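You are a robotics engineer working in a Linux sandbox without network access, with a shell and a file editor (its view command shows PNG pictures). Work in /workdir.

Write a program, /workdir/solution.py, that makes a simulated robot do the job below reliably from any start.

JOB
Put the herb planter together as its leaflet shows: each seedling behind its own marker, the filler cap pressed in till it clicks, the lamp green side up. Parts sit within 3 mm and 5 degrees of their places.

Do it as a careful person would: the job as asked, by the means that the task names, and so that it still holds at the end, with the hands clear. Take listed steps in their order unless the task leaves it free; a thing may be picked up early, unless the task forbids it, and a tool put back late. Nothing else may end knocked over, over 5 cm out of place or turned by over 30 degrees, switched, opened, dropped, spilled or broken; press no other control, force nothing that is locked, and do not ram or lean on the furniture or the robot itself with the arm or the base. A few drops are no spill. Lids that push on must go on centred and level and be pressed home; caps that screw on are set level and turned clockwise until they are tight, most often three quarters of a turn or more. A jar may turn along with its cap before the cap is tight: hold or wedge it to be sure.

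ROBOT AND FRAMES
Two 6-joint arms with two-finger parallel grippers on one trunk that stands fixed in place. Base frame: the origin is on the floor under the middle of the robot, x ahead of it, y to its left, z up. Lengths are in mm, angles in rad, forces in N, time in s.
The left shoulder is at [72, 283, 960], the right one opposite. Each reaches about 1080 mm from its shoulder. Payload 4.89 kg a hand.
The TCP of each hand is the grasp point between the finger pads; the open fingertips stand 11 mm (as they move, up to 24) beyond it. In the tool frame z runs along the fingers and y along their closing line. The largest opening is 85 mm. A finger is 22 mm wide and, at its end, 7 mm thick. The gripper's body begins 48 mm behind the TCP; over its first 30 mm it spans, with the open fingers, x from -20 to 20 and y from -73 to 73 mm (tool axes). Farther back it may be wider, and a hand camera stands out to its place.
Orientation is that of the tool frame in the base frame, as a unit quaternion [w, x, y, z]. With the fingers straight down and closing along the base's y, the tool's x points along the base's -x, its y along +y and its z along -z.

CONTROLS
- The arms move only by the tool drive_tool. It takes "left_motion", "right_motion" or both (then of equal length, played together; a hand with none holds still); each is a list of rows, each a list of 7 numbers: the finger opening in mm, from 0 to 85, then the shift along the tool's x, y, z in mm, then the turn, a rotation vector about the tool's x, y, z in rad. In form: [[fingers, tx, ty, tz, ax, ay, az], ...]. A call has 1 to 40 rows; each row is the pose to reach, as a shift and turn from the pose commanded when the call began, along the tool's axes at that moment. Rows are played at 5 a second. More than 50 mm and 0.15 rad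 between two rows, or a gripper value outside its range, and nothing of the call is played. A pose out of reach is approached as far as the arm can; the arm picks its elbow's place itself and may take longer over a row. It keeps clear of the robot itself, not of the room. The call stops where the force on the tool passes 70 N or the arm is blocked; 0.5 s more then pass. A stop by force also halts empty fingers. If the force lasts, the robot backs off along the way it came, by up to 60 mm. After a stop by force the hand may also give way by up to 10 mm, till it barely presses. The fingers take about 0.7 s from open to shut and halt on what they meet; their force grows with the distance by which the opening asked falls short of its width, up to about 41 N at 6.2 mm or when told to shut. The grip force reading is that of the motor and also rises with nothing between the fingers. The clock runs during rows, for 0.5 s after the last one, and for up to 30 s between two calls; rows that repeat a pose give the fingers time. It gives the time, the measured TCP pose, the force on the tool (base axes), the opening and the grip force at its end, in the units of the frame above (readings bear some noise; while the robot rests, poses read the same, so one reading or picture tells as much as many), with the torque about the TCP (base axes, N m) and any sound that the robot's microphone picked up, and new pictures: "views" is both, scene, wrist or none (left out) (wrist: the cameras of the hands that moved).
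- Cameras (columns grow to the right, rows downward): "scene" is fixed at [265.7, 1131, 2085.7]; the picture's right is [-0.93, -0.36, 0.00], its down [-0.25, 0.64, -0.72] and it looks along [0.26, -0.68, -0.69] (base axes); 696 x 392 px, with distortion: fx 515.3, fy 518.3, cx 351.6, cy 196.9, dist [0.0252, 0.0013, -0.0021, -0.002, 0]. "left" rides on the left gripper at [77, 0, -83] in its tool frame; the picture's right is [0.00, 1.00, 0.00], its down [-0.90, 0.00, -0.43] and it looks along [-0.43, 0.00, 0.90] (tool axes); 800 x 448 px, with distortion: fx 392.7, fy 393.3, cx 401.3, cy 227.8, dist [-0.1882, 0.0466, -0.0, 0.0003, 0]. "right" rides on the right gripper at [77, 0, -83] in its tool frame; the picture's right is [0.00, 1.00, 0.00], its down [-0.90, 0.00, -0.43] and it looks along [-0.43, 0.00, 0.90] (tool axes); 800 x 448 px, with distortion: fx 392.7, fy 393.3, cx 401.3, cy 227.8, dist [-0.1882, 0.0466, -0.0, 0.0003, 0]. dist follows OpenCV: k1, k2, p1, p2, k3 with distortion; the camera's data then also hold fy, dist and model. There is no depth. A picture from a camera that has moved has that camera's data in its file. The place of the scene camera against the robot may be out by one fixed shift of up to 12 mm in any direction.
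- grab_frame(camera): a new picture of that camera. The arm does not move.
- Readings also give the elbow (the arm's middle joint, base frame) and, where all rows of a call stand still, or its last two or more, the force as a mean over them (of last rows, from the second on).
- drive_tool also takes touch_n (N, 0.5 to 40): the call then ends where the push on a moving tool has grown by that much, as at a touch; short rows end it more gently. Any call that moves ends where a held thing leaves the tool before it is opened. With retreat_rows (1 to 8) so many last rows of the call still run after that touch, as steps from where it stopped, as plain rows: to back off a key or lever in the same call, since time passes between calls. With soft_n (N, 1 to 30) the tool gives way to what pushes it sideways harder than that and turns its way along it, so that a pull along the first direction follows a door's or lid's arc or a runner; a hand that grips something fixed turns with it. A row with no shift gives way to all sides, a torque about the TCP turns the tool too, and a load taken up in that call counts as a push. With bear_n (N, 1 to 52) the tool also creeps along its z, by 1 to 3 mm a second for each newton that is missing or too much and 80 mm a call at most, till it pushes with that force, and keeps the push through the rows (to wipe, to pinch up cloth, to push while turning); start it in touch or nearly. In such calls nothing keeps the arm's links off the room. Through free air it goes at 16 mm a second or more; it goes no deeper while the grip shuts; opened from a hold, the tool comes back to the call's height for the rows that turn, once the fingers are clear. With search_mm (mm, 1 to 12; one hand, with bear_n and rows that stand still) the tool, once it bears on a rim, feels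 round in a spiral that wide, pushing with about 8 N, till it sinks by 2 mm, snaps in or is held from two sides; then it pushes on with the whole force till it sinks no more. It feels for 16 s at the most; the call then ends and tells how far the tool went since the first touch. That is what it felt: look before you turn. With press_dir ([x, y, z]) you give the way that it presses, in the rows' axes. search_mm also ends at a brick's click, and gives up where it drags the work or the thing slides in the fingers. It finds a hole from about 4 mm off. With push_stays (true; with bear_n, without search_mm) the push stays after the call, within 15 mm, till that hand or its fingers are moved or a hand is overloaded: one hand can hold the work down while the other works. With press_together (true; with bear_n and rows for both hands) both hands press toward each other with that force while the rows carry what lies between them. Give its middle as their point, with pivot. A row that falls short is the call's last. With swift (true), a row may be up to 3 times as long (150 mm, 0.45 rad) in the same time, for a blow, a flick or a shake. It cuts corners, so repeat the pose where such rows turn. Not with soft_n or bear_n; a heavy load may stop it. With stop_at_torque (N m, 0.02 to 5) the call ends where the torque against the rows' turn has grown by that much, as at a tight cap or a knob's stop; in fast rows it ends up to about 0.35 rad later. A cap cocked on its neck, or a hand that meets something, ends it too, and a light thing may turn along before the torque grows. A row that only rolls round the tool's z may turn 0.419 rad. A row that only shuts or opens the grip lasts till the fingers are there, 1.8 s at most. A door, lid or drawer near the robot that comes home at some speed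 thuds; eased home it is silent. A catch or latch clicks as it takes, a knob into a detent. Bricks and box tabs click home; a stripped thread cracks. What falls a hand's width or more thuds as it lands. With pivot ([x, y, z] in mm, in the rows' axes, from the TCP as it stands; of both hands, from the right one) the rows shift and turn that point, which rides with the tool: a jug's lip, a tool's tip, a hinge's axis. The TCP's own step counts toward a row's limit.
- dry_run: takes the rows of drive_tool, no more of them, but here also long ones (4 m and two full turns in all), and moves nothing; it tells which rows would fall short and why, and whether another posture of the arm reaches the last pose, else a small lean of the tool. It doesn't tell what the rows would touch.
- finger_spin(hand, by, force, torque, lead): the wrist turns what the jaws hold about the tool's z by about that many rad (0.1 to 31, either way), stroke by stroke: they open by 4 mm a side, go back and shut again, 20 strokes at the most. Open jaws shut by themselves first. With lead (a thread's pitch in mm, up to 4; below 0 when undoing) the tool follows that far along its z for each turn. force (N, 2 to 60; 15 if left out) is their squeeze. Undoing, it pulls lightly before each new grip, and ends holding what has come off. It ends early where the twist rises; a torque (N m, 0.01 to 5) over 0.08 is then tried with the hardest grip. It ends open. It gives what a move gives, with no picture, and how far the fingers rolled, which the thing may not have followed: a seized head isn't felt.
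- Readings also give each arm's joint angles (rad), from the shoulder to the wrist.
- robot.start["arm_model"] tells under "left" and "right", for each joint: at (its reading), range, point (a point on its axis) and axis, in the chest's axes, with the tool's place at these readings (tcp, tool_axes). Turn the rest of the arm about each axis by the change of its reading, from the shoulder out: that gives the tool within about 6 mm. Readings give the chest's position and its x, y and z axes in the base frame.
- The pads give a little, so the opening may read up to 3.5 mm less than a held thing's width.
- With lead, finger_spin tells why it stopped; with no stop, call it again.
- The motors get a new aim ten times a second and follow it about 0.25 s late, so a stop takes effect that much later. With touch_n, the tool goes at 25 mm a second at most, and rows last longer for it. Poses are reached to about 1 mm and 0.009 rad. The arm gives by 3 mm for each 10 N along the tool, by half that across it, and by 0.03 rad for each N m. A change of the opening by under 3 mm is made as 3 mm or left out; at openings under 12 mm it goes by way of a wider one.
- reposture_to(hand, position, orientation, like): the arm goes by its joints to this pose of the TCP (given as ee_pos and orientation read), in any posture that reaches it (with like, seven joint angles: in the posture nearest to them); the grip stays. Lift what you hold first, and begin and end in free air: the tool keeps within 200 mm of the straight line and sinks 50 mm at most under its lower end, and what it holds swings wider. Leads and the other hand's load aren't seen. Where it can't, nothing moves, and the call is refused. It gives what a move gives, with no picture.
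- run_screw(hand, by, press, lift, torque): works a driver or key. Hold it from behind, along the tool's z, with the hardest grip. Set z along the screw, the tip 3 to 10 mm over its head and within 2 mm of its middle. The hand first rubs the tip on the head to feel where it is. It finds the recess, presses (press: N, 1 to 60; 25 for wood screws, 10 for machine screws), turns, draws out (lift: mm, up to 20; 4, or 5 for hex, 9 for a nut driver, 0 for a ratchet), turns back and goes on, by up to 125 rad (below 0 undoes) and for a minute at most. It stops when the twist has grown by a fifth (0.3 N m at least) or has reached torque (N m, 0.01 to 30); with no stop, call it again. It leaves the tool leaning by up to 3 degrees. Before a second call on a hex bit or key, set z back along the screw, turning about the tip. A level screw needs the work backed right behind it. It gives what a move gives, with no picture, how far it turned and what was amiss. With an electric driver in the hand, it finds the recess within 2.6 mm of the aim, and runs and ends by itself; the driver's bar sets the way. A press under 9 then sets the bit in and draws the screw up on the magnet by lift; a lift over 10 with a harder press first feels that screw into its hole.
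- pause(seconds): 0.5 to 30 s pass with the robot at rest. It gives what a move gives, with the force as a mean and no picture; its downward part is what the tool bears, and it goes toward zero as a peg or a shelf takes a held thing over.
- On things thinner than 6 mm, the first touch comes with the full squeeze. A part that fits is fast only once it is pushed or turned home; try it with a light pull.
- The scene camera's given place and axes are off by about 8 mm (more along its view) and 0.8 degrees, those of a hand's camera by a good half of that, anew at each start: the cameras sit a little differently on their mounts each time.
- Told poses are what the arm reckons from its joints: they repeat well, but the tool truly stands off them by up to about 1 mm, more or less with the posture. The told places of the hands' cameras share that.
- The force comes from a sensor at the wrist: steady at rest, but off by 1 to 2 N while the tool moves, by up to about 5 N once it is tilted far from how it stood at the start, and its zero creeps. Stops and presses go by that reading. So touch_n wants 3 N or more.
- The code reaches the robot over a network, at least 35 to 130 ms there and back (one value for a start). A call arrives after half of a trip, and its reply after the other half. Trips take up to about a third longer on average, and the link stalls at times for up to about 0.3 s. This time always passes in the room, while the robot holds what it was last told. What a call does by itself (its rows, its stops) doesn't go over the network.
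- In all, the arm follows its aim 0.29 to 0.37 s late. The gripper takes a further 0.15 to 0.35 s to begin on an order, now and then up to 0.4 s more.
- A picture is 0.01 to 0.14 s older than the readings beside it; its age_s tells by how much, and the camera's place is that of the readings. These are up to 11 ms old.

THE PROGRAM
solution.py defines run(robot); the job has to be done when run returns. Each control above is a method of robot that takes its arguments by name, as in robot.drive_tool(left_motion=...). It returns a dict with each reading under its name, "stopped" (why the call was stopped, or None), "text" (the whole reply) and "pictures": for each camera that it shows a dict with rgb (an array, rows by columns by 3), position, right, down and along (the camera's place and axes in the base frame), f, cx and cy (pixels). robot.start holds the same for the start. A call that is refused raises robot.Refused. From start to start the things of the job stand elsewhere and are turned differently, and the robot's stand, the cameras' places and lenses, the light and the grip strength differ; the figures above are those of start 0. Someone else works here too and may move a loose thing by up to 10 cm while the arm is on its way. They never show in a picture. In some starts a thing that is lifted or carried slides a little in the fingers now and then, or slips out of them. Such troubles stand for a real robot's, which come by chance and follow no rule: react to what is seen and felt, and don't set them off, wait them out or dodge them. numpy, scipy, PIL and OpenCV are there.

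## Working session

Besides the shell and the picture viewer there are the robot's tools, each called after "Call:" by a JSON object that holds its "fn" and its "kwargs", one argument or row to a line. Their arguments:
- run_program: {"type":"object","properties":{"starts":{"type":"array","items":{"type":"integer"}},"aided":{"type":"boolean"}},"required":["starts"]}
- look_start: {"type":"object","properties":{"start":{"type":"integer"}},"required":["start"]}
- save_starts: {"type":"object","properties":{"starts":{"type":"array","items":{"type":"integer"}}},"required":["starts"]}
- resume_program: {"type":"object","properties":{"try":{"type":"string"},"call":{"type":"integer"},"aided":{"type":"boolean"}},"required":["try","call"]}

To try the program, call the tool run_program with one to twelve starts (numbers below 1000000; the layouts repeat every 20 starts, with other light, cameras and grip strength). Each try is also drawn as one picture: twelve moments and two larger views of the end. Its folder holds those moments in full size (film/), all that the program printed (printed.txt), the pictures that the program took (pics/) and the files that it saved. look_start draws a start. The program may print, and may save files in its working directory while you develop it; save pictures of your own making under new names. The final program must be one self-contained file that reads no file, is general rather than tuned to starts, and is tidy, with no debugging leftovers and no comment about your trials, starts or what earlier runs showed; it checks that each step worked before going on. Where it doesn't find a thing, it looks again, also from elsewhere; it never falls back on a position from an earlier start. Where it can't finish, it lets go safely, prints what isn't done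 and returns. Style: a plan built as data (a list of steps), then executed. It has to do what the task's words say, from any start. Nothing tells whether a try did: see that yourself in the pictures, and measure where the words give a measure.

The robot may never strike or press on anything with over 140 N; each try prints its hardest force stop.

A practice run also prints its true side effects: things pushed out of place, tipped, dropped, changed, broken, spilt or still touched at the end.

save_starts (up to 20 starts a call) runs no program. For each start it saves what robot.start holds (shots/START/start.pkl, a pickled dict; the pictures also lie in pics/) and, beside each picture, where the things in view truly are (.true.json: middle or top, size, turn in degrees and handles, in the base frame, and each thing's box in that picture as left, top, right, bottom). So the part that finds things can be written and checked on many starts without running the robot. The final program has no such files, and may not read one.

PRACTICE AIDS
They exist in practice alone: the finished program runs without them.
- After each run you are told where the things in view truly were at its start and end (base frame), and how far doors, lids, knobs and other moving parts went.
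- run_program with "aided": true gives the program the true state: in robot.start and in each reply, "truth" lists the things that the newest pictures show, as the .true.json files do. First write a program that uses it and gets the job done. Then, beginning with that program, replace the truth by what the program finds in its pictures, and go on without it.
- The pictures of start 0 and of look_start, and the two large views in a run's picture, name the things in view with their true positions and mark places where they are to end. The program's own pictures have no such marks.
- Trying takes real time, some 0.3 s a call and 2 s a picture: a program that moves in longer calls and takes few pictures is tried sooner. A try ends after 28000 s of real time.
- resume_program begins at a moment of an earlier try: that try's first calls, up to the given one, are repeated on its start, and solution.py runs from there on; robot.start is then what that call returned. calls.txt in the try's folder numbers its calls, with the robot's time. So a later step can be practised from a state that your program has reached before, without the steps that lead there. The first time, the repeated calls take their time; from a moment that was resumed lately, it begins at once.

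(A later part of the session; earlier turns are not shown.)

```bash
cd /workdir; wc -l src/*.py dev/*.py; ls runs | tail -30; cat src/a_geometry.py src/b_shapes.py
```

```text
   115 src/a_geometry.py
   324 src/b_shapes.py
   246 src/c_vision.py
   151 src/d_arms.py
   282 src/e_bench.py
   515 src/f_steps.py
    61 dev/base.py
     5 dev/e1.py
     6 dev/e10.py
    35 dev/e2.py
    37 dev/e2b.py
    33 dev/e3.py
    16 dev/e4.py
     9 dev/e5.py
    20 dev/e6.py
    34 dev/e7.py
     8 dev/e8.py
    24 dev/e9.py
    36 dev/fit0.py
    95 dev/hooks.py
    47 dev/lib.py
   123 dev/mock.py
    10 dev/refine.py
    20 dev/sf.py
     6 dev/sv.py
     6 dev/t1.py
    24 dev/t2.py
    23 dev/t3.py
    52 dev/t4.py
    11 dev/t5.py
    22 dev/t6.py
    31 dev/t7.py
    31 dev/t8.py
    23 dev/t9.py
  2481 total
011_start19
012_start19
013_start19
014_start19
015_start15
015_start19
015_start6
016_start19
016_start6
017_start19
018_start19
019_start15
019_start6
020_start12
020_start26
020_start39
020_start59
020_start6
021_start100
021_start101
021_start102
021_start103
021_start104
021_start105
021_start109
021_start111
021_start112
021_start113
021_start116
021_start119
"""Puts the herb planter together as its leaflet shows.

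Parts are found by fitting edge models to the hand cameras' pictures, grips and
routes are chosen against a model of the hand and the table top, and each step
of PLAN is looked at before the next one begins. Lengths are in mm, forces in N,
angles in degrees unless a name says otherwise; poses are 4 x 4 matrices.
"""
from collections import Counter, namedtuple
from functools import lru_cache
from itertools import product

import cv2
import numpy as np
from scipy.spatial.transform import Rotation

# ---------------------------------------------------------------- geometry

X, Y, Z = np.eye(3)


class Trouble(Exception):
    """A step did not go as planned."""


def pose(axes=np.eye(3), at=(0, 0, 0)):
    made = np.eye(4)
    made[:3, :3], made[:3, 3] = axes, at
    return made


def shift(x=0.0, y=0.0, z=0.0):
    return pose(at=(x, y, z))


def twist(radians):
    """The pose that turns by a rotation vector."""
    return pose(cv2.Rodrigues(np.asarray(radians, float))[0])


def turn(axis, degrees):
    return twist(axis * np.radians(degrees))


def inverse(frame):
    return pose(frame[:3, :3].T, -frame[:3, 3] @ frame[:3, :3])


def carry(frame, points):
    return np.asarray(points) @ frame[:3, :3].T + frame[:3, 3]


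def unit(vectors):
    return vectors / (np.linalg.norm(vectors, axis=-1, keepdims=True) + 1e-12)


def dot(a, b):
    return np.sum(a * b, axis=-1)


def rotvec(frame):
    return Rotation.from_matrix(frame[:3, :3]).as_rotvec()


def angle(a, b):
    return np.degrees(np.arccos(np.clip(unit(a) @ unit(b), -1, 1)))


def apart(a, b):
    return np.linalg.norm(a[:3, 3] - b[:3, 3])


def turned(a, b):
    return np.degrees(np.linalg.norm(rotvec(inverse(a) @ b)))


def about(point, rotation):
    """The motion that turns about a point."""
    return shift(*point) @ rotation @ shift(*-np.asarray(point))


def swing(a, b):
    """The shortest turn from one direction to another."""
    axis = np.cross(a, b)
    return turn(unit(axis) if np.linalg.norm(axis) > 1e-9 else X, angle(a, b))


def circle(x, y, radius, count):
    """Points of a circle with their outward normals."""
    around = (np.arange(count) + 0.5) * 2 * np.pi / count
    normals = np.c_[np.cos(around), np.sin(around), np.zeros(count)]
    return np.array([x, y, 0]) + radius * normals, normals


def oblong(x, y, length, width, corner, step):
    """Points of a rectangle's straight sides with their outward normals."""
    points, normals = [], []
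    for normal, out, run in ((X, length, width), (-X, length, width),
                             (Y, width, length), (-Y, width, length)):
        half = run / 2 - corner
        for along in np.linspace(-half, half, max(1, int(2 * half / step)) + 2)[1:-1]:
            points.append([x, y, 0] + normal * out / 2 + np.cross(Z, normal) * along)
            normals.append(normal)
    return np.array(points), np.array(normals)


def hole(outline):
    return outline[0], -outline[1]


def box_points(low, high, step):
    """Points on the faces of a box."""
    counts = [int(np.ceil((b - a) / step)) + 1 for a, b in zip(low, high)]
    grid = np.stack(np.meshgrid(*map(np.linspace, low, high, counts)), -1).reshape(-1, 3)
    return grid[(np.isclose(grid, low) | np.isclose(grid, high)).any(axis=1)]


# ---------------------------------------------------------------- the parts

class Shape:
    """A part's edges, colours and bulk. The origin is the middle of its top, z is up."""

    def __init__(self, height, stands, socket=0, lies=(), rounded=False, half_turn=False):
        self.height = height
        self.stands = stands        # heights of its foot over the table, as it is laid out
        self.socket = socket        # how far its holder on a board comes up its side
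        self.lies = lies            # how far its z may lean, about its x, once it has fallen
        self.rounded = rounded      # the same all round its z
        self.half_turn = half_turn  # the same after half a turn about its z
        self.creases = np.zeros((0, 17))
        self.limbs = np.zeros((0, 3))
        self.patches = []
        self.solids = []
        self.leafy = False          # its last solid is foliage, which hides little
        self.skin = np.zeros((0, 3))

    def crease(self, points, along, face, other, out, weight, fall):
        """Edges between two faces; weight counts where both show, fall is 1 if it darkens outward."""
        columns = [np.broadcast_to(c, (len(points), 3)) for c in (points, along, face, other, out)]
        rows = np.column_stack(columns + [np.full(len(points), v) for v in (weight, fall)])
        self.creases = np.vstack([self.creases, rows])

    def rim(self, outline, z, face=Z, weight=0.5, fall=0):
        points, normals = outline
        self.crease(points + z * Z, np.cross(Z, normals), face, normals, normals, weight, fall)

    def paint(self, outline, z, face=None, fall=0):
        points, normals = outline
        face, out = (normals, -Z) if face is None else (face, normals)
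        self.crease(points + z * Z, np.cross(Z, normals), face, face, out, 1, fall)

    def corners(self, length, width, heights):
        for a in (-1, 1):
            for b in (-1, 1):
                points = np.array([[a * length / 2, b * width / 2, z] for z in heights])
                self.crease(points, Z, b * Y, a * X, a * X, 0, 0)

    def block(self, length, width, top, foot, x=0, y=0, corner=0, taper=0):
        self.solids.append((x, y, length / 2, width / 2, corner, top, foot, taper))
        points = box_points((x - length / 2, y - width / 2, foot),
                            (x + length / 2, y + width / 2, top), max(9, length / 14))
        self.skin = np.vstack([self.skin, points])

    def rod(self, radius, top, foot, foot_radius=None, x=0, y=0, step=None):
        """A cylinder or cone; with step its outline is looked for in pictures too."""
        taper = 0 if foot_radius is None else (radius - foot_radius) / (top - foot)
        self.solids.append((x, y, radius, radius, radius, top, foot, taper))
        for z in np.linspace(top, foot, int((top - foot) / 12) + 2):
            ring = circle(x, y, radius - taper * (top - z), 10)[0] + z * Z
            self.skin = np.vstack([self.skin, ring])
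        if step:
            z = np.arange(top - step / 2, foot, -step)
            rows = np.c_[z, radius - taper * (top - z), np.full(len(z), taper)]
            self.limbs = np.vstack([self.limbs, rows])

    def colour(self, name, points, normals):
        self.patches.append((name, np.asarray(points, float),
                             np.broadcast_to(normals, np.shape(points))))

    def resting(self, lean, yaw):
        """Its pose with its middle over the origin and its lowest point at height zero."""
        at = turn(Z, yaw) @ lean @ shift(z=self.height / 2)
        return shift(z=-carry(at, self.skin)[:, 2].min()) @ at

    def distance(self, points, within, opaque=False):
        """How far points lie outside the part; beyond within, it is at least what is told."""
        rough = np.maximum(self.skin.min(axis=0) - points, points - self.skin.max(axis=0)).max(axis=-1)
        close = rough < within
        if close.any():
            px, py, pz = points[close].T
            solids = self.solids[:-1] if opaque and self.leafy else self.solids
            x, y, half_x, half_y, corner, top, foot, taper = np.array(solids).T[..., None]
            a, b = abs(px - x) - half_x + corner, abs(py - y) - half_y + corner
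            side = np.hypot(np.maximum(a, 0), np.maximum(b, 0)) + np.minimum(np.maximum(a, b), 0)
            side += taper * (top - np.clip(pz, foot, top)) - corner
            ends = np.maximum(pz - top, foot - pz)
            outside = np.hypot(np.maximum(side, 0), np.maximum(ends, 0))
            rough[close] = (outside + np.minimum(np.maximum(side, ends), 0)).min(axis=0)
        return rough

    def edges(self, eye):
        """Edge points that face an eye: place, direction, outward way, weight and fall."""
        points, along, face, other, out = (self.creases[:, k:k + 3] for k in range(0, 15, 3))
        sight = unit(eye - points)
        a, b = dot(sight, face), dot(sight, other)
        most, least = np.maximum(a, b), np.minimum(a, b)
        weight = np.where(least < 0, most > 0, (least > 0.3) * self.creases[:, 15])
        rows = [np.column_stack([points, along, out, weight, self.creases[:, 16]])]
        z, radius, taper = self.limbs.T
        cosine = (radius + taper * (eye[2] - z)) / max(np.hypot(*eye[:2]), 1e-6)
        for way in (-1, 1):
            around = np.arctan2(eye[1], eye[0]) + way * np.arccos(np.clip(cosine, -1, 1))
            out = np.c_[np.cos(around), np.sin(around), 0 * z]
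            rows.append(np.column_stack([out * radius[:, None] + z[:, None] * Z,
                                         unit(Z + out * taper[:, None]), out,
                                         abs(cosine) < 0.95, 0 * z]))
        rows = np.vstack(rows)
        rows = rows[rows[:, 9] > 0]
        return rows[:, :3], rows[:, 3:6], rows[:, 6:9], rows[:, 9], rows[:, 10]


BOARD = 8.0
CUP_PITCH, CUP_ROW, SLOT_ROW, POST_SPAN = 72.0, 12.0, -40.0, 131.0
FLOAT_AT, CAP_AT = (-120.0, -32.0), (121.0, -31.0)


def trough_shape():
    shape = Shape(75, [0])
    shape.rim(oblong(0, 0, 300.2, 119.9, 16, 9), -0.9, weight=0, fall=1)
    shape.rim(hole(oblong(0, 0, 290.5, 110.3, 16, 12)), -0.9, weight=0, fall=1)
    for side in (-1, 1):
        shape.rim(hole(circle(side * POST_SPAN, CUP_ROW, 7.2, 20)), -0.7, weight=0, fall=1)
        shape.rim(circle(side * POST_SPAN, CUP_ROW, 12.8, 16), -0.7, weight=0, fall=1)
        shape.rod(12.5, 0, -75, x=side * POST_SPAN, y=CUP_ROW)
        shape.block(300, 4, 0, -75, y=side * 58)
        shape.block(4, 120, 0, -75, x=side * 148)
    shape.rim(hole(circle(*FLOAT_AT, 14.15, 24)), -35.5, weight=0, fall=1)
    shape.rim(circle(*FLOAT_AT, 17.7, 24), -35.5, weight=0, fall=1)
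    shape.rod(17.5, -35.5, -75, x=FLOAT_AT[0], y=FLOAT_AT[1])
    shape.block(300, 120, -70, -75)
    shape.colour('pale', oblong(0, 0, 270, 90, 0, 40)[0], Z)
    return shape


def deck_shape():
    shape = Shape(16, [14])
    outline = oblong(0, 0, 300, 120, 16, 8)
    shape.rim(outline, 0, weight=0)
    shape.rim(outline, -10, face=-Z, weight=0)
    holes = [circle(*FLOAT_AT, 8.27, 14), circle(*CAP_AT, 13.77, 20)]
    holes += [circle(side * POST_SPAN, CUP_ROW, 7.9, 14) for side in (-1, 1)]
    for column in (-CUP_PITCH, 0, CUP_PITCH):
        holes += [circle(column, CUP_ROW, 23.58, 28), oblong(column, SLOT_ROW, 12.76, 4.76, 0.8, 1.8)]
    for outline in holes:
        shape.rim(hole(outline), 0, fall=1)
    shape.block(300, 120, 0, -10, corner=14)
    shape.block(290, 110, -10, -16)
    shape.colour('wood', oblong(0, 0, 280, 105, 0, 35)[0], Z)
    return shape


def lamp_shape():
    shape = Shape(16, [20], half_turn=True)
    outline = oblong(0, 0, 292, 36, 13, 7)
    shape.rim(outline, 0, weight=0, fall=1)
    shape.rim(outline, -16, face=-Z, weight=0)
    shape.paint(oblong(0, 0, 160.6, 21.6, 0, 3), 0, face=Z, fall=-1)
    for side in (-1, 1):
        shape.rim(hole(circle(side * POST_SPAN, 0, 5.1, 14)), 0, fall=1)
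    shape.block(292, 36, 0, -16, corner=13)
    shape.colour('green', oblong(0, 0, 140, 10, 0, 20)[0], Z)
    return shape


def float_shape():
    shape = Shape(106, [BOARD, 0], socket=10, lies=(94,), rounded=True)
    shape.rod(3, 0, -5, 6)
    shape.rod(6, -5, -68, step=3)
    shape.rod(6, -68, -75, 13)
    shape.rod(13, -75, -106, step=3)
    shape.rim(circle(0, 0, 3, 8), 0, weight=0)
    shape.paint(circle(0, 0, 6, 12), -68)
    shape.rim(circle(0, 0, 13, 20), -75, weight=0.3)
    shape.rim(circle(0, 0, 13, 20), -105, face=-Z, weight=0)
    points, normals = circle(0, 0, 4, 5)
    for z in (-15, -30, -45, -60):
        shape.colour('orange', points + z * Z, normals)
    shape.colour('pale', 2.5 * points - 82 * Z, normals)
    return shape


def post_shape():
    shape = Shape(199, [BOARD], socket=26, lies=(90,), rounded=True)
    shape.rod(2, 0, -5, 4.4)
    shape.rod(4.4, -5, -19, step=3)
    shape.rod(7, -19, -199, step=4)
    shape.rim(circle(0, 0, 7, 14), -19)
    shape.rim(circle(0, 0, 7, 20), -197, face=-Z, weight=0)
    return shape


def cup_shape():
    shape = Shape(55, [BOARD, 0], socket=8, lies=(77, 180), rounded=True)
    shape.rod(28, 0, -10, step=3.3)
    shape.rod(22.7, -10, -55, 17.5, step=5)
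    shape.rim(circle(0, 0, 28, 36), 0)
    shape.rim(hole(circle(0, 0, 20.5, 30)), 0, weight=0.7)
    shape.rim(circle(0, 0, 28, 36), -10, face=-Z, weight=0)
    shape.rim(circle(0, 0, 17.5, 20), -55, face=-Z, weight=0.3)
    points, normals = circle(0, 0, 27, 12)
    shape.colour('slate', points - 5 * Z, normals)
    shape.colour('slate', points * 0.9, Z)
    return shape


def seedling_shape(band):
    shape = Shape(68, [BOARD, 0], socket=14, lies=(85,), rounded=True)
    shape.rod(17.5, 0, -22, step=2.5)
    shape.rod(17, -22, -68, 13, step=6)
    shape.rod(20, 42, 8, 9)
    shape.leafy = True
    shape.rim(circle(0, 0, 17.5, 30), 0, weight=1)
    shape.paint(circle(0, 0, 17.5, 30), -22)
    points, normals = circle(0, 0, 17.5, 16)
    for z in (-5, -17):
        shape.colour(band, points + z * Z, normals)
    return shape


def marker_shape(tint):
    shape = Shape(50, [10], socket=22, lies=(90,), half_turn=True)
    shape.block(38, 4, 0, -26)
    shape.block(12, 4, -26, -50)
    points, normals = oblong(0, 0, 38, 4, 0.5, 0.7)
    kept = (normals[:, 0] != 0) | (np.arange(len(points)) % 3 == 0)
    shape.rim((points[kept], normals[kept]), 0, weight=0.3)
    kept &= abs(points[:, 0]) > 7
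    shape.rim((points[kept], normals[kept]), -26, face=-Z, weight=0)
    shape.corners(38, 4, np.arange(-2, -25, -2.5))
    shape.corners(12, 4, np.arange(-28, -44, -2))
    shape.rim(oblong(0, 0, 12, 4, 0.5, 1.5), -50, face=-Z, weight=0)
    for side in (-1, 1):
        shape.colour(tint, [[x, 2 * side, z] for x in (-14, -5, 5, 14) for z in (-4, -22)], side * Y)
    shape.colour(tint, [[x, 0, 0] for x in (-14, -5, 5, 14)], Z)
    return shape


def cap_shape():
    shape = Shape(19, [BOARD, 0], socket=6, lies=(180, 90), rounded=True)
    shape.rod(16, 0, -2, 18)
    shape.rod(18, -2, -12.5, step=3)
    shape.rod(13.5, -12.5, -19)
    shape.rim(circle(0, 0, 16, 36), 0)
    shape.rim(circle(0, 0, 18, 36), -12.5, face=-Z, weight=0)
    shape.colour('blue', circle(0, 0, 12, 8)[0], Z)
    shape.colour('blue', circle(0, 0, 16, 8)[0] - 12.5 * Z, -Z)
    points, normals = circle(0, 0, 18, 8)
    shape.colour('blue', points - 7 * Z, normals)
    return shape


def leaflet_shape():
    """The standing leaflet, from the middle of its lower edge; it leans back along y."""
    shape = Shape(0, [0])
    lean = turn(X, 60)
    points, normals = oblong(0, 155, 425, 310, 0, 14)
    face, out = lean[:3, 2], normals @ lean[:3, :3].T
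    shape.crease(carry(lean, points), np.cross(face, out), face, face, out, 1, 0)
    for z in range(0, 270, 30):
        shape.block(425, 200 - 0.58 * z, z + 30, z, y=100 + 0.29 * z)
    shape.colour('pale', carry(lean, oblong(0, 155, 410, 295, 0, 50)[0]), face)
    return shape


def holder_shape():
    """What a part stands in on its board."""
    shape = Shape(30, [], rounded=True)
    shape.rod(19, 0, -30)
    return shape


HERBS = {'sage': 'purple', 'dill': 'yellow', 'mint': 'red'}
SHAPES = {'trough': trough_shape(), 'deck': deck_shape(), 'lamp': lamp_shape(),
          'float': float_shape(), 'post': post_shape(), 'cup': cup_shape(), 'cap': cap_shape(),
          'leaflet': leaflet_shape(), 'holder': holder_shape(),
          **{f'{herb} seedling': seedling_shape(tint) for herb, tint in HERBS.items()},
          **{f'{herb} marker': marker_shape(tint) for herb, tint in HERBS.items()}}


class Thing:
    """A part on the table: what it is and where it was last seen."""

    def __init__(self, kind, at=None):
        self.kind, self.shape, self.at = kind, SHAPES[kind], at
        self.home = None       # where it was last picked up
        self.fitted = False    # it is a part of the planter now
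        self.doubtful = False  # it has to be looked for before anything else is done

    def distance(self, points, within=0, opaque=False):
        return self.shape.distance(carry(inverse(self.at), points), within, opaque)

    @property
    def middle(self):
        return self.at[:3, 3] - self.at[:3, 2] * self.shape.height / 2

    @property
    def skin(self):
        return carry(self.at, self.shape.skin)


# ---------------------------------------------------------------- the hand

DOWN = pose(np.diag([-1.0, 1.0, -1.0]))
LENS = shift(76.8, 0, -83) @ turn(Y, -25.48) @ turn(Z, 90)
HAND_BODY = [((-20, -38, -78), (20, 38, -48)), ((-38, -40, -150), (38, 40, -78)),
             ((55, -24, -128), (103, 24, -74)), ((-58, -24, -110), (-28, 24, -74))]


def fingertip(opening):
    """How far the fingertips stand beyond the TCP."""
    return np.sqrt(57 ** 2 - (opening / 2 - 5.3) ** 2) - 32.3


def finger_boxes(opening):
    """Both fingers as boxes, the pads and their backs first."""
    tip, inner = fingertip(opening), opening / 2
    one = [((-11, inner, tip - 38), (11, inner + 7, tip)),
           ((-7.5, inner + 7, tip - 38), (7.5, inner + 13, tip - 7)),
           ((-14, inner + 4, tip - 58), (14, inner + 24, tip - 38)),
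           ((-18, inner * 0.8 + 4, tip - 72), (18, inner * 0.8 + 37, tip - 54)),
           ((-18, 8, -80), (18, inner * 0.4 + 58, tip - 70))]
    return [box for a, b in one for box in ((a, b), ((a[0], -b[1], a[2]), (b[0], -a[1], b[2])))]


@lru_cache(maxsize=None)
def hand_points(opening):
    """Points on the pads, on the fingers' links and on the hand's body."""
    boxes = finger_boxes(opening)
    return [np.vstack([box_points(*box, step) for box in group])
            for group, step in ((boxes[:4], 7.5), (boxes[4:], 14), (HAND_BODY, 16))]
```

```bash
cd /workdir; cat src/c_vision.py src/d_arms.py
```

```text
# ---------------------------------------------------------------- seeing

# Ranges of hue (degrees), saturation and brightness; a colour may have several.
COLOURS = {'blue': [(198, 230, 0.38, 1, 35, 999)], 'purple': [(243, 295, 0.2, 1, 30, 999)],
           'red': [(345, 13, 0.35, 1, 35, 999)], 'yellow': [(37, 64, 0.33, 1, 40, 999)],
           'orange': [(14, 34, 0.55, 1, 60, 999)], 'green': [(90, 142, 0.18, 1, 50, 999)],
           'wood': [(14, 48, 0.2, 0.8, 50, 999)], 'pale': [(0, 360, 0, 0.36, 60, 999)],
           'slate': [(195, 330, 0, 0.26, 0, 165), (0, 360, 0, 0.09, 0, 165), (0, 360, 0, 0.4, 0, 38)]}
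WIDE, HIGH, FOCUS = 1020, 580, 393.0
CENTRE = np.array([WIDE / 2, HIGH / 2])
SIGHT = 580.0


@lru_cache(maxsize=None)
def lens_map(f, fy, cx, cy, dist):
    told = np.array([[f, 0, cx], [0, fy, cy], [0, 0, 1]])
    ideal = np.array([[FOCUS, 0, CENTRE[0]], [0, FOCUS, CENTRE[1]], [0, 0, 1]])
    return cv2.initUndistortRectifyMap(told, np.array(dist), None, ideal, (WIDE, HIGH), cv2.CV_32FC1)


class View:
    """A hand camera's picture without distortion, and where it was taken."""

    def __init__(self, picture, arm):
        self.arm = arm
        u, v = lens_map(picture['f'], picture['fy'], picture['cx'], picture['cy'], tuple(picture['dist']))
        rgb = np.ascontiguousarray(picture['rgb'])
        self.rgb = cv2.remap(rgb, u, v, cv2.INTER_CUBIC, borderMode=cv2.BORDER_REPLICATE)
        self.smooth = cv2.GaussianBlur(self.rgb.astype(np.float32), (0, 0), 0.7)
        a, _, b = np.linalg.svd(np.column_stack([picture[k] for k in ('right', 'down', 'along')]))
        self.tool = pose(a @ b @ LENS[:3, :3].T, arm.at[:3, 3])
        self.opening = arm.width
        self.free = ((u > 3) & (u < rgb.shape[1] - 4) & (v > 3) & (v < rgb.shape[0] - 4)).astype(np.uint8)
        self.free[[0, -1]] = self.free[:, [0, -1]] = 0
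        self.cache = {}

    @property
    def eye(self):
        return self.tool @ LENS @ self.arm.mount

    def project(self, points):
        local = carry(inverse(self.eye), points)
        return CENTRE + FOCUS * local[..., :2] / np.maximum(local[..., 2:], 1)

    def shows(self, points, things=()):
        """Which points lie in the picture, hidden neither by the fingers nor by things."""
        seen = lookup(self.free, self.project(points)) > 0
        eye, tool = self.eye[:3, 3], inverse(self.tool)
        start, end = carry(tool, eye), carry(tool, points)
        for low, high in finger_boxes(self.opening):
            with np.errstate(divide='ignore', invalid='ignore'):
                a, b = (np.subtract(low, 0.7) - start) / (end - start), (np.add(high, 0.7) - start) / (end - start)
            seen &= np.minimum(a, b).max(axis=-1) > np.minimum(np.maximum(a, b).min(axis=-1), 1)
        if things:
            sight = points[:, None] + unit(eye - points)[:, None] * np.arange(2.5, 110, 2.5)[:, None]
            for thing in things:
                near = thing.distance(sight[:, sight.shape[1] // 2]) < 56
                seen[near] &= thing.distance(sight[near], opaque=True).min(axis=1, initial=0) > -0.8
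        return seen

    def beside_fingers(self):
        if 'beside' not in self.cache:
            mask = self.free.copy()
            for box in finger_boxes(self.opening):
                corners = self.project(carry(self.tool, box_points(*box, 200)))
                cv2.fillConvexPoly(mask, cv2.convexHull(np.clip(corners, -4000, 4000).astype(np.int32)), 0)
            self.cache['beside'] = mask
        return self.cache['beside']

    def coloured(self, name):
        if 'hsv' not in self.cache:
            balanced = cv2.GaussianBlur(self.smooth * self.arm.balance, (0, 0), 0.8)
            self.cache['hsv'] = cv2.split(cv2.cvtColor(balanced.astype(np.float32), cv2.COLOR_RGB2HSV))
        if name not in self.cache:
            hue, saturation, value = self.cache['hsv']
            self.cache[name] = np.any([((hue - first) % 360 <= ((last - first) % 360 or 360))
                                       & (saturation >= dull) & (saturation <= vivid)
                                       & (value >= dark) & (value <= bright)
                                       for first, last, dull, vivid, dark, bright in COLOURS[name]], axis=0)
        return self.cache[name]

    def covers(self, points):
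        """Whether any of the points lies in the picture, near enough to make out a part."""
        near = np.linalg.norm(points - self.eye[:3, 3], axis=1) < SIGHT
        return (near & (lookup(self.free, self.project(points)) > 0)).any()

    def grain(self, coarse):
        """The edges' directions as doubled angles, spread over some pixels."""
        if coarse not in self.cache:
            light = np.log(cv2.GaussianBlur(self.smooth, (0, 0), 0.6 * coarse) + 25)
            gx, gy = cv2.Sobel(light, -1, 1, 0) / 8, cv2.Sobel(light, -1, 0, 1) / 8
            field = np.mean((gx + 1j * gy) ** 2, axis=2)
            field = field / (abs(field) + (0.03 / coarse) ** 2) * self.beside_fingers()
            spread = [cv2.GaussianBlur(part.astype(np.float32), (0, 0), 1.2 * coarse)
                      for part in (field.real, field.imag)]
            self.cache[coarse] = (spread[0] + 1j * spread[1]).astype(np.complex64)
        return self.cache[coarse]


def lookup(image, pixels):
    u = np.clip(pixels[..., 0] + 0.5, 0, WIDE - 1).astype(np.int32)
    v = np.clip(pixels[..., 1] + 0.5, 0, HIGH - 1).astype(np.int32)
    return image.ravel()[v * WIDE + u]


def placed_edges(view, shape, at):
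    points, along, out, weight, fall = shape.edges(carry(inverse(at), view.eye[:3, 3]))
    return carry(at, points), along @ at[:3, :3].T, out @ at[:3, :3].T, weight, fall


def colour_share(view, shape, at, shifts, things=None):
    """For each shift of a pose: how many of its patches have their colour, and how many show."""
    right, shown = np.zeros(len(shifts)), np.zeros(len(shifts))
    for name, points, normals in shape.patches:
        points = carry(at, points)
        points = points[dot(unit(view.eye[:3, 3] - points), normals @ at[:3, :3].T) > 0.15]
        if things is not None:
            points = points[view.shows(points, things)]
        pixels = view.project(points + shifts[:, None])
        free = lookup(view.beside_fingers(), pixels) if things is None else np.ones(pixels.shape[:2])
        right += (lookup(view.coloured(name), pixels) * free).sum(axis=1)
        shown += free.sum(axis=1)
    return right, shown


def likeness(views, shape, at, shifts, step):
    """A rough score for each shift of a pose, good to about step mm."""
    right, shown = np.sum([colour_share(view, shape, at, shifts) for view in views], axis=0)
    colours = (right + 0.2) / (shown + 1) if shape.patches else np.ones(len(shifts))
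    worth = colours > 0.4
    total, count = np.zeros(worth.sum()), np.zeros(worth.sum())
    for view in views if worth.any() else ():
        points, along, _, weight, _ = placed_edges(view, shape, at)
        some = slice(None, None, 1 + len(points) // 90)
        points, along, weight = points[some], along[some], weight[some]
        way = (view.project(points + along) - view.project(points)) @ [1, 1j]
        normal = -np.conj(way ** 2) / (abs(way) ** 2 + 1e-9)
        coarse = int(np.clip(round(step * FOCUS / apart(view.eye, at) / 3.5), 1, 4))
        pixels = view.project(points + shifts[worth, None])
        total += (lookup(view.grain(coarse), pixels) * normal).real @ weight
        count += (lookup(view.beside_fingers(), pixels) + 0.5 / len(views)) @ weight
    scores = np.zeros(len(shifts))
    scores[worth] = total / (count + 1e-6) * np.sqrt(colours[worth])
    return scores


def find_edges(view, shape, at, things, span):
    """Looks across each model edge for the picture's edge, up to span pixels away."""
    found = placed_edges(view, shape, at)
    seen = view.shows(found[0], things)
    points, along, out, weight, fall = (column[seen] for column in found)
    pixels = view.project(points)
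    way = unit(view.project(points + 0.3 * along) - pixels)
    normal = way[:, ::-1] * [-1, 1]
    normal *= np.where(dot(normal, view.project(points + 0.3 * out) - pixels) < 0, -1, 1)[:, None]
    if not len(points):
        return points, normal, pixels, weight, weight
    across = np.arange(-span - 1.5, span + 1.6, 0.5)
    lines = pixels[:, None] + normal[:, None] * across[:, None]
    profile = sum(cv2.remap(view.smooth, (lines + k * way[:, None]).astype(np.float32), None, cv2.INTER_CUBIC,
                            borderMode=cv2.BORDER_REPLICATE) for k in (-1.5, 0, 1.5)) / 3
    slope, across = profile[:, 2:] - profile[:, :-2], across[2:-2]
    steep = np.sqrt(np.mean(slope ** 2, axis=2)) * (fall[:, None] * slope.sum(axis=2) <= 0)
    before, here, after = steep[:, :-2], steep[:, 1:-1], steep[:, 2:]
    peaks = np.sqrt(here) * (here >= before) * (here > after) * np.exp(-0.5 * (across / span) ** 2)
    best = np.arange(len(points)), peaks.argmax(axis=1)
    a, b, c = before[best], here[best], after[best]
    offset = across[best[1]] + np.clip(0.25 * (a - c) / np.minimum(a - 2 * b + c, -1e-6), -0.25, 0.25)
    clear = (peaks[best] > 0) * np.clip((b - 1.5) / (2 + 0.05 * profile.mean(axis=(1, 2))), 0, 1)
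    return points, normal, pixels + normal * offset[:, None], weight, clear


Fit = namedtuple('Fit', 'at edges colours count mount')


def fit(views, kind, guess, freedom, things=(), reach=3.0, frame=None, calibrate=False):
    """Moves a pose till the model's edges lie on the pictures' edges.

    freedom holds the likely errors (three turns, three shifts) about the axes of frame.
    With calibrate the camera's seat on the hand is fitted as well. The result tells the
    share of the edges in view that were met, that of the colours, and how much was in view.
    """
    frame = pose(at=guess[:3, 3]) if frame is None else frame
    arm, mount = views[0].arm, views[0].arm.mount
    scale = np.r_[np.radians(freedom[:3]), freedom[3:], np.array([0.01] * 3 + [5] * 3) * calibrate]
    shape, state, at = SHAPES[kind], np.zeros(12), guess
    for share in (1, 0.7, 0.45, 0.25, 0.1, 0):
        spans = [max(2.0, share * reach * FOCUS / apart(view.eye, at)) for view in views]
        found = [find_edges(view, shape, at, [Thing(kind, at), *things], span) for view, span in zip(views, spans)]
        local = [carry(inverse(at), edges[0]) for edges in found]
        for _ in range(4):
            normal_matrix, gradient, misses = np.eye(12), state.copy(), []
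            for view, span, points, (_, normal, target, weight, clear) in zip(views, spans, local, found):
                points, eye = carry(at, points), view.eye
                seen = carry(inverse(eye), points)
                miss = dot(view.project(points) - target, normal)
                pull = np.c_[normal, -dot(normal, seen[:, :2]) / seen[:, 2]] * FOCUS / seen[:, 2:]
                base_pull = pull @ eye[:3, :3].T
                rows = np.c_[np.cross(points - frame[:3, 3], base_pull) @ frame[:3, :3],
                             base_pull @ frame[:3, :3], -np.cross(seen, pull), -pull] * scale
                trust = weight * clear / (1 + (miss / (0.25 * span)) ** 2) / (0.4 * span) ** 2
                normal_matrix += rows.T @ (rows * trust[:, None])
                gradient += rows.T @ (trust * miss)
                misses.append(miss * min(1.0, apart(eye, at) / 200))
            state -= np.linalg.solve(normal_matrix, gradient)
            move = state * scale
            at = frame @ shift(*move[3:6]) @ twist(move[:3]) @ inverse(frame) @ guess
            if calibrate:
                arm.mount = mount @ shift(*move[9:]) @ twist(move[6:9])
    weight, clear = (np.concatenate([edges[k] for edges in found]) for k in (3, 4))
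    met = (abs(np.concatenate(misses)) < 0.9) * np.minimum(2 * clear, 1)
    right, shown = np.sum([colour_share(view, shape, at, np.zeros((1, 3)), list(things)) for view in views],
                          axis=0)[:, 0]
    fitted, arm.mount = arm.mount, mount
    if shape.rounded:
        at = pose((swing(guess[:3, 2], at[:3, 2]) @ guess)[:3, :3], at[:3, 3])
    return Fit(at, weight @ met / (weight.sum() + 3), (right + 0.7) / (shown + 1), weight.sum(), fitted)


def search(views, shape, stances, low, high, step, most=8):
    """The likeliest poses of a shape, each one of the stances moved within a rectangle."""
    tile = step * 20
    hits = []
    for x, y in product(np.arange(low[0], high[0], tile), np.arange(low[1], high[1], tile)):
        grid = np.meshgrid(np.arange(x, min(x + tile, high[0]), step),
                           np.arange(y, min(y + tile, high[1]), step), [0])
        places = np.stack(grid, -1).reshape(-1, 3)
        middle = places.mean(axis=0)
        near = [view for view in views if view.covers(carry(shift(*middle) @ stances[0], shape.skin))]
        if shape.patches:
            name, points, _ = shape.patches[0]
            spread = (places[::3, None] + carry(stances[0], points[::2])).reshape(-1, 3)
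            if not any(lookup(view.coloured(name) & (view.free > 0), view.project(spread)).mean() > 0.004
                       for view in near):
                continue
        for stance in stances if near else ():
            scores = likeness(near, shape, shift(*middle) @ stance, places - middle, step)
            hits.append((scores.max(), shift(*places[scores.argmax()]) @ stance))
    best = []
    for score, at in sorted(hits, key=lambda hit: -hit[0]):
        if score < 0.1 or len(best) == most:
            break
        if all(apart(at, other) > 14 or turned(at, other) > 40 for other in best):
            best.append(at)
    return best

# ---------------------------------------------------------------- the arms

OPEN = 85.0
Posture = namedtuple('Posture', 'slack roll pan aslant bones')


class Arm:
    """One arm with its hand, its camera and what it holds."""

    def __init__(self, robot, side):
        self.robot, self.side = robot, side
        self.sign = 1 if side == 'left' else -1
        self.shoulder = np.array([60.0, 420.0 * self.sign, 960.0])
        self.mount, self.balance = np.eye(4), np.ones(3)
        self.calibrated = False
        self.opening = OPEN
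        self.grip = None     # the grip in use, from the approach till the hand is clear again
        self.load = None     # the thing in the hand
        self.gripped = None  # its pose in the tool's frame as it was taken
        self.hold = None     # that pose as it was last seen
        self.setbacks = 0    # troubles since it was taken
        self.sounds = ''     # what was heard since then
        self.read(robot.start)
        self.aim = self.at

    def read(self, reply):
        w, x, y, z = reply[f'{self.side}_orientation']
        self.at = pose(Rotation.from_quat([x, y, z, w]).as_matrix(), reply[f'{self.side}_ee_pos'])
        self.width = reply[f'{self.side}_grip_width']
        self.sounds += str(reply.get('heard') or '')
        self.reply = reply
        if self.load:
            self.load.at = self.at @ self.hold

    def posture(self, tool):
        """The reach left at a pose, the turns of the last and the first joint, how far the tool
        leans out of the arm's plane, and points in the links."""
        along = tool[:3, 2]
        wrist = tool[:3, 3] - 242 * along
        x, y, _ = wrist - self.shoulder
        pan = np.arctan2(y, x) + self.sign * np.arcsin(134 / max(np.hypot(x, y), 135))
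        left = np.array([-np.sin(pan), np.cos(pan), 0])
        pivot = unit(np.cross(along, left))
        knee = wrist - 100 * pivot
        end = knee + 134 * self.sign * left
        span, line = np.linalg.norm(end - self.shoulder), unit(end - self.shoulder)
        near = (span ** 2 + 425 ** 2 - 392 ** 2) / (2 * span)
        elbow = self.shoulder + near * line + np.sqrt(max(425 ** 2 - near ** 2, 0)) * np.cross(line, left)
        roll = np.arctan2(-tool[:3, 0] @ np.cross(pivot, along), -tool[:3, 0] @ pivot)
        bones = [a + np.arange(count)[:, None] / count * (b - a) for a, b, count in (
            (wrist + 50 * along, wrist, 1), (wrist, knee, 3), (knee, end, 3), (end, elbow, 9))]
        return Posture(817 - span, np.degrees(roll), np.degrees(pan), 90 - angle(along, left), np.vstack(bones))

    def reaches(self, tool, spare=4):
        if angle(tool[:3, 2], -Z) > 80 - spare:
            return False
        posture = self.posture(tool)
        return spare <= posture.slack < 520 and abs(posture.roll) < 170 - spare and abs(posture.aslant) < 62 - spare

    def drawn_in(self, tool, by=0):
        """A pose moved toward the shoulder by so much, or as far as it takes to reach it."""
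        toward = unit((self.shoulder - tool[:3, 3]) * [1, 1, 0])
        while by < 400 and self.posture(shift(*toward * by) @ tool).slack < 4:
            by += 8
        return shift(*toward * by) @ tool

    def bearing(self, tool):
        """A pose's place, its turn about the upright as the last joint is wound, and its lean after that."""
        level, posture = swing(tool[:3, 2], -Z) @ tool, self.posture(tool)
        yaw = np.degrees(np.arctan2(-level[1, 0], -level[0, 0]))
        yaw += 360 * round((posture.pan + posture.roll - yaw) / 360)
        return np.r_[tool[:3, 3], yaw, rotvec(turn(Z, -yaw) @ tool @ inverse(DOWN))]

    def line(self, start, goal, stride, swivel=6, eased=False):
        """Poses on the way to a goal; what hangs upright at both ends stays upright."""
        a, b = self.bearing(start), self.bearing(goal)
        turning = abs(b[3] - a[3]) + np.degrees(np.linalg.norm(b[4:] - a[4:]))
        steps = max(apart(start, goal) / stride, turning / swivel, 0.1) * (1.5 if eased else 1)
        shares = np.linspace(0, 1, int(np.ceil(steps)) + 1)[1:]
        if eased:
            shares = shares ** 2 * (3 - 2 * shares)
        return [shift(*c[:3]) @ turn(Z, c[3]) @ twist(c[4:]) @ DOWN for c in a + shares[:, None] * (b - a)]

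    def drive(self, poses, views='none', **guards):
        """Plays poses as rows. Tells why it was stopped, if it was."""
        while poses:
            count = min([40] + [k for k, tool in enumerate(poses) if k and turned(self.aim, tool) > 150])
            played, poses = poses[:count], poses[count:]
            steps = [inverse(self.aim) @ tool for tool in played]
            rows = [[float(value) for value in (self.opening, *step[:3, 3], *rotvec(step))] for step in steps]
            try:
                self.read(self.robot.drive_tool(**{f'{self.side}_motion': rows},
                                                views='none' if poses else views, **guards))
            except self.robot.Refused as refusal:
                raise Trouble(f'a move of the {self.side} arm was refused: {refusal}') from None
            astray = apart(played[-1], self.at) > 4 or turned(played[-1], self.at) > 2
            self.aim = self.at if astray or self.reply['stopped'] else played[-1]
            if self.reply['stopped']:
                return self.reply['stopped']
        return None

    def move(self, *goals, look=False):
        """Goes through free air by straight lines, and takes a picture at the end if asked."""
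        for corners in (goals, goals[-1:]):
            poses = [self.aim]
            for goal in corners:
                poses += self.line(poses[-1], goal, 35 if self.load else 45, eased=True)
            stopped = self.drive(poses[1:] + poses[-1:], views='wrist' if look else 'none')
            if stopped:
                raise Trouble(f'the {self.side} arm was {stopped}')
            if self.aim is not self.at:
                break
        if apart(self.at, goals[-1]) > 8:
            raise Trouble(f'the {self.side} arm fell short')
        if len(poses) > 3:
            self.aim = shift(*0.6 * (self.at[:3, 3] - self.aim[:3, 3])) @ self.aim
        return View(self.reply['pictures'][self.side], self) if look else None

    def look(self):
        return View(self.robot.grab_frame(camera=self.side)['pictures'][self.side], self)

    def trim(self, goal, within=0.25):
        """Goes to a pose close by, making up for what the arm lags behind its aim."""
        for _ in range(3):
            self.move(shift(*self.aim[:3, 3] - self.at[:3, 3]) @ goal)
            if apart(self.at, goal) < within:
                break

    def feel(self, way, stride, force=5):
        """Goes straight by so much, or till it touches something. Tells why it stopped, if it did."""
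        start, was = self.aim, self.at[:3, 3]
        stopped = self.drive(self.line(start, shift(*way) @ start, stride), touch_n=force)
        if touched(stopped):
            self.aim = shift(*unit(way) * (unit(way) @ (self.at[:3, 3] - was))) @ start
        return stopped

    def push(self, force, **search):
        """Presses straight down on what it touches."""
        self.drive([self.aim] * 6, bear_n=force, press_dir=[float(-v) for v in self.aim[2, :3]], **search)
        self.aim = self.at

    def fingers(self, opening):
        self.opening = opening
        for _ in range(3):
            if not self.drive([self.aim] * 4):
                break


def touched(stopped):
    return 'as was asked' in (stopped or '')
```

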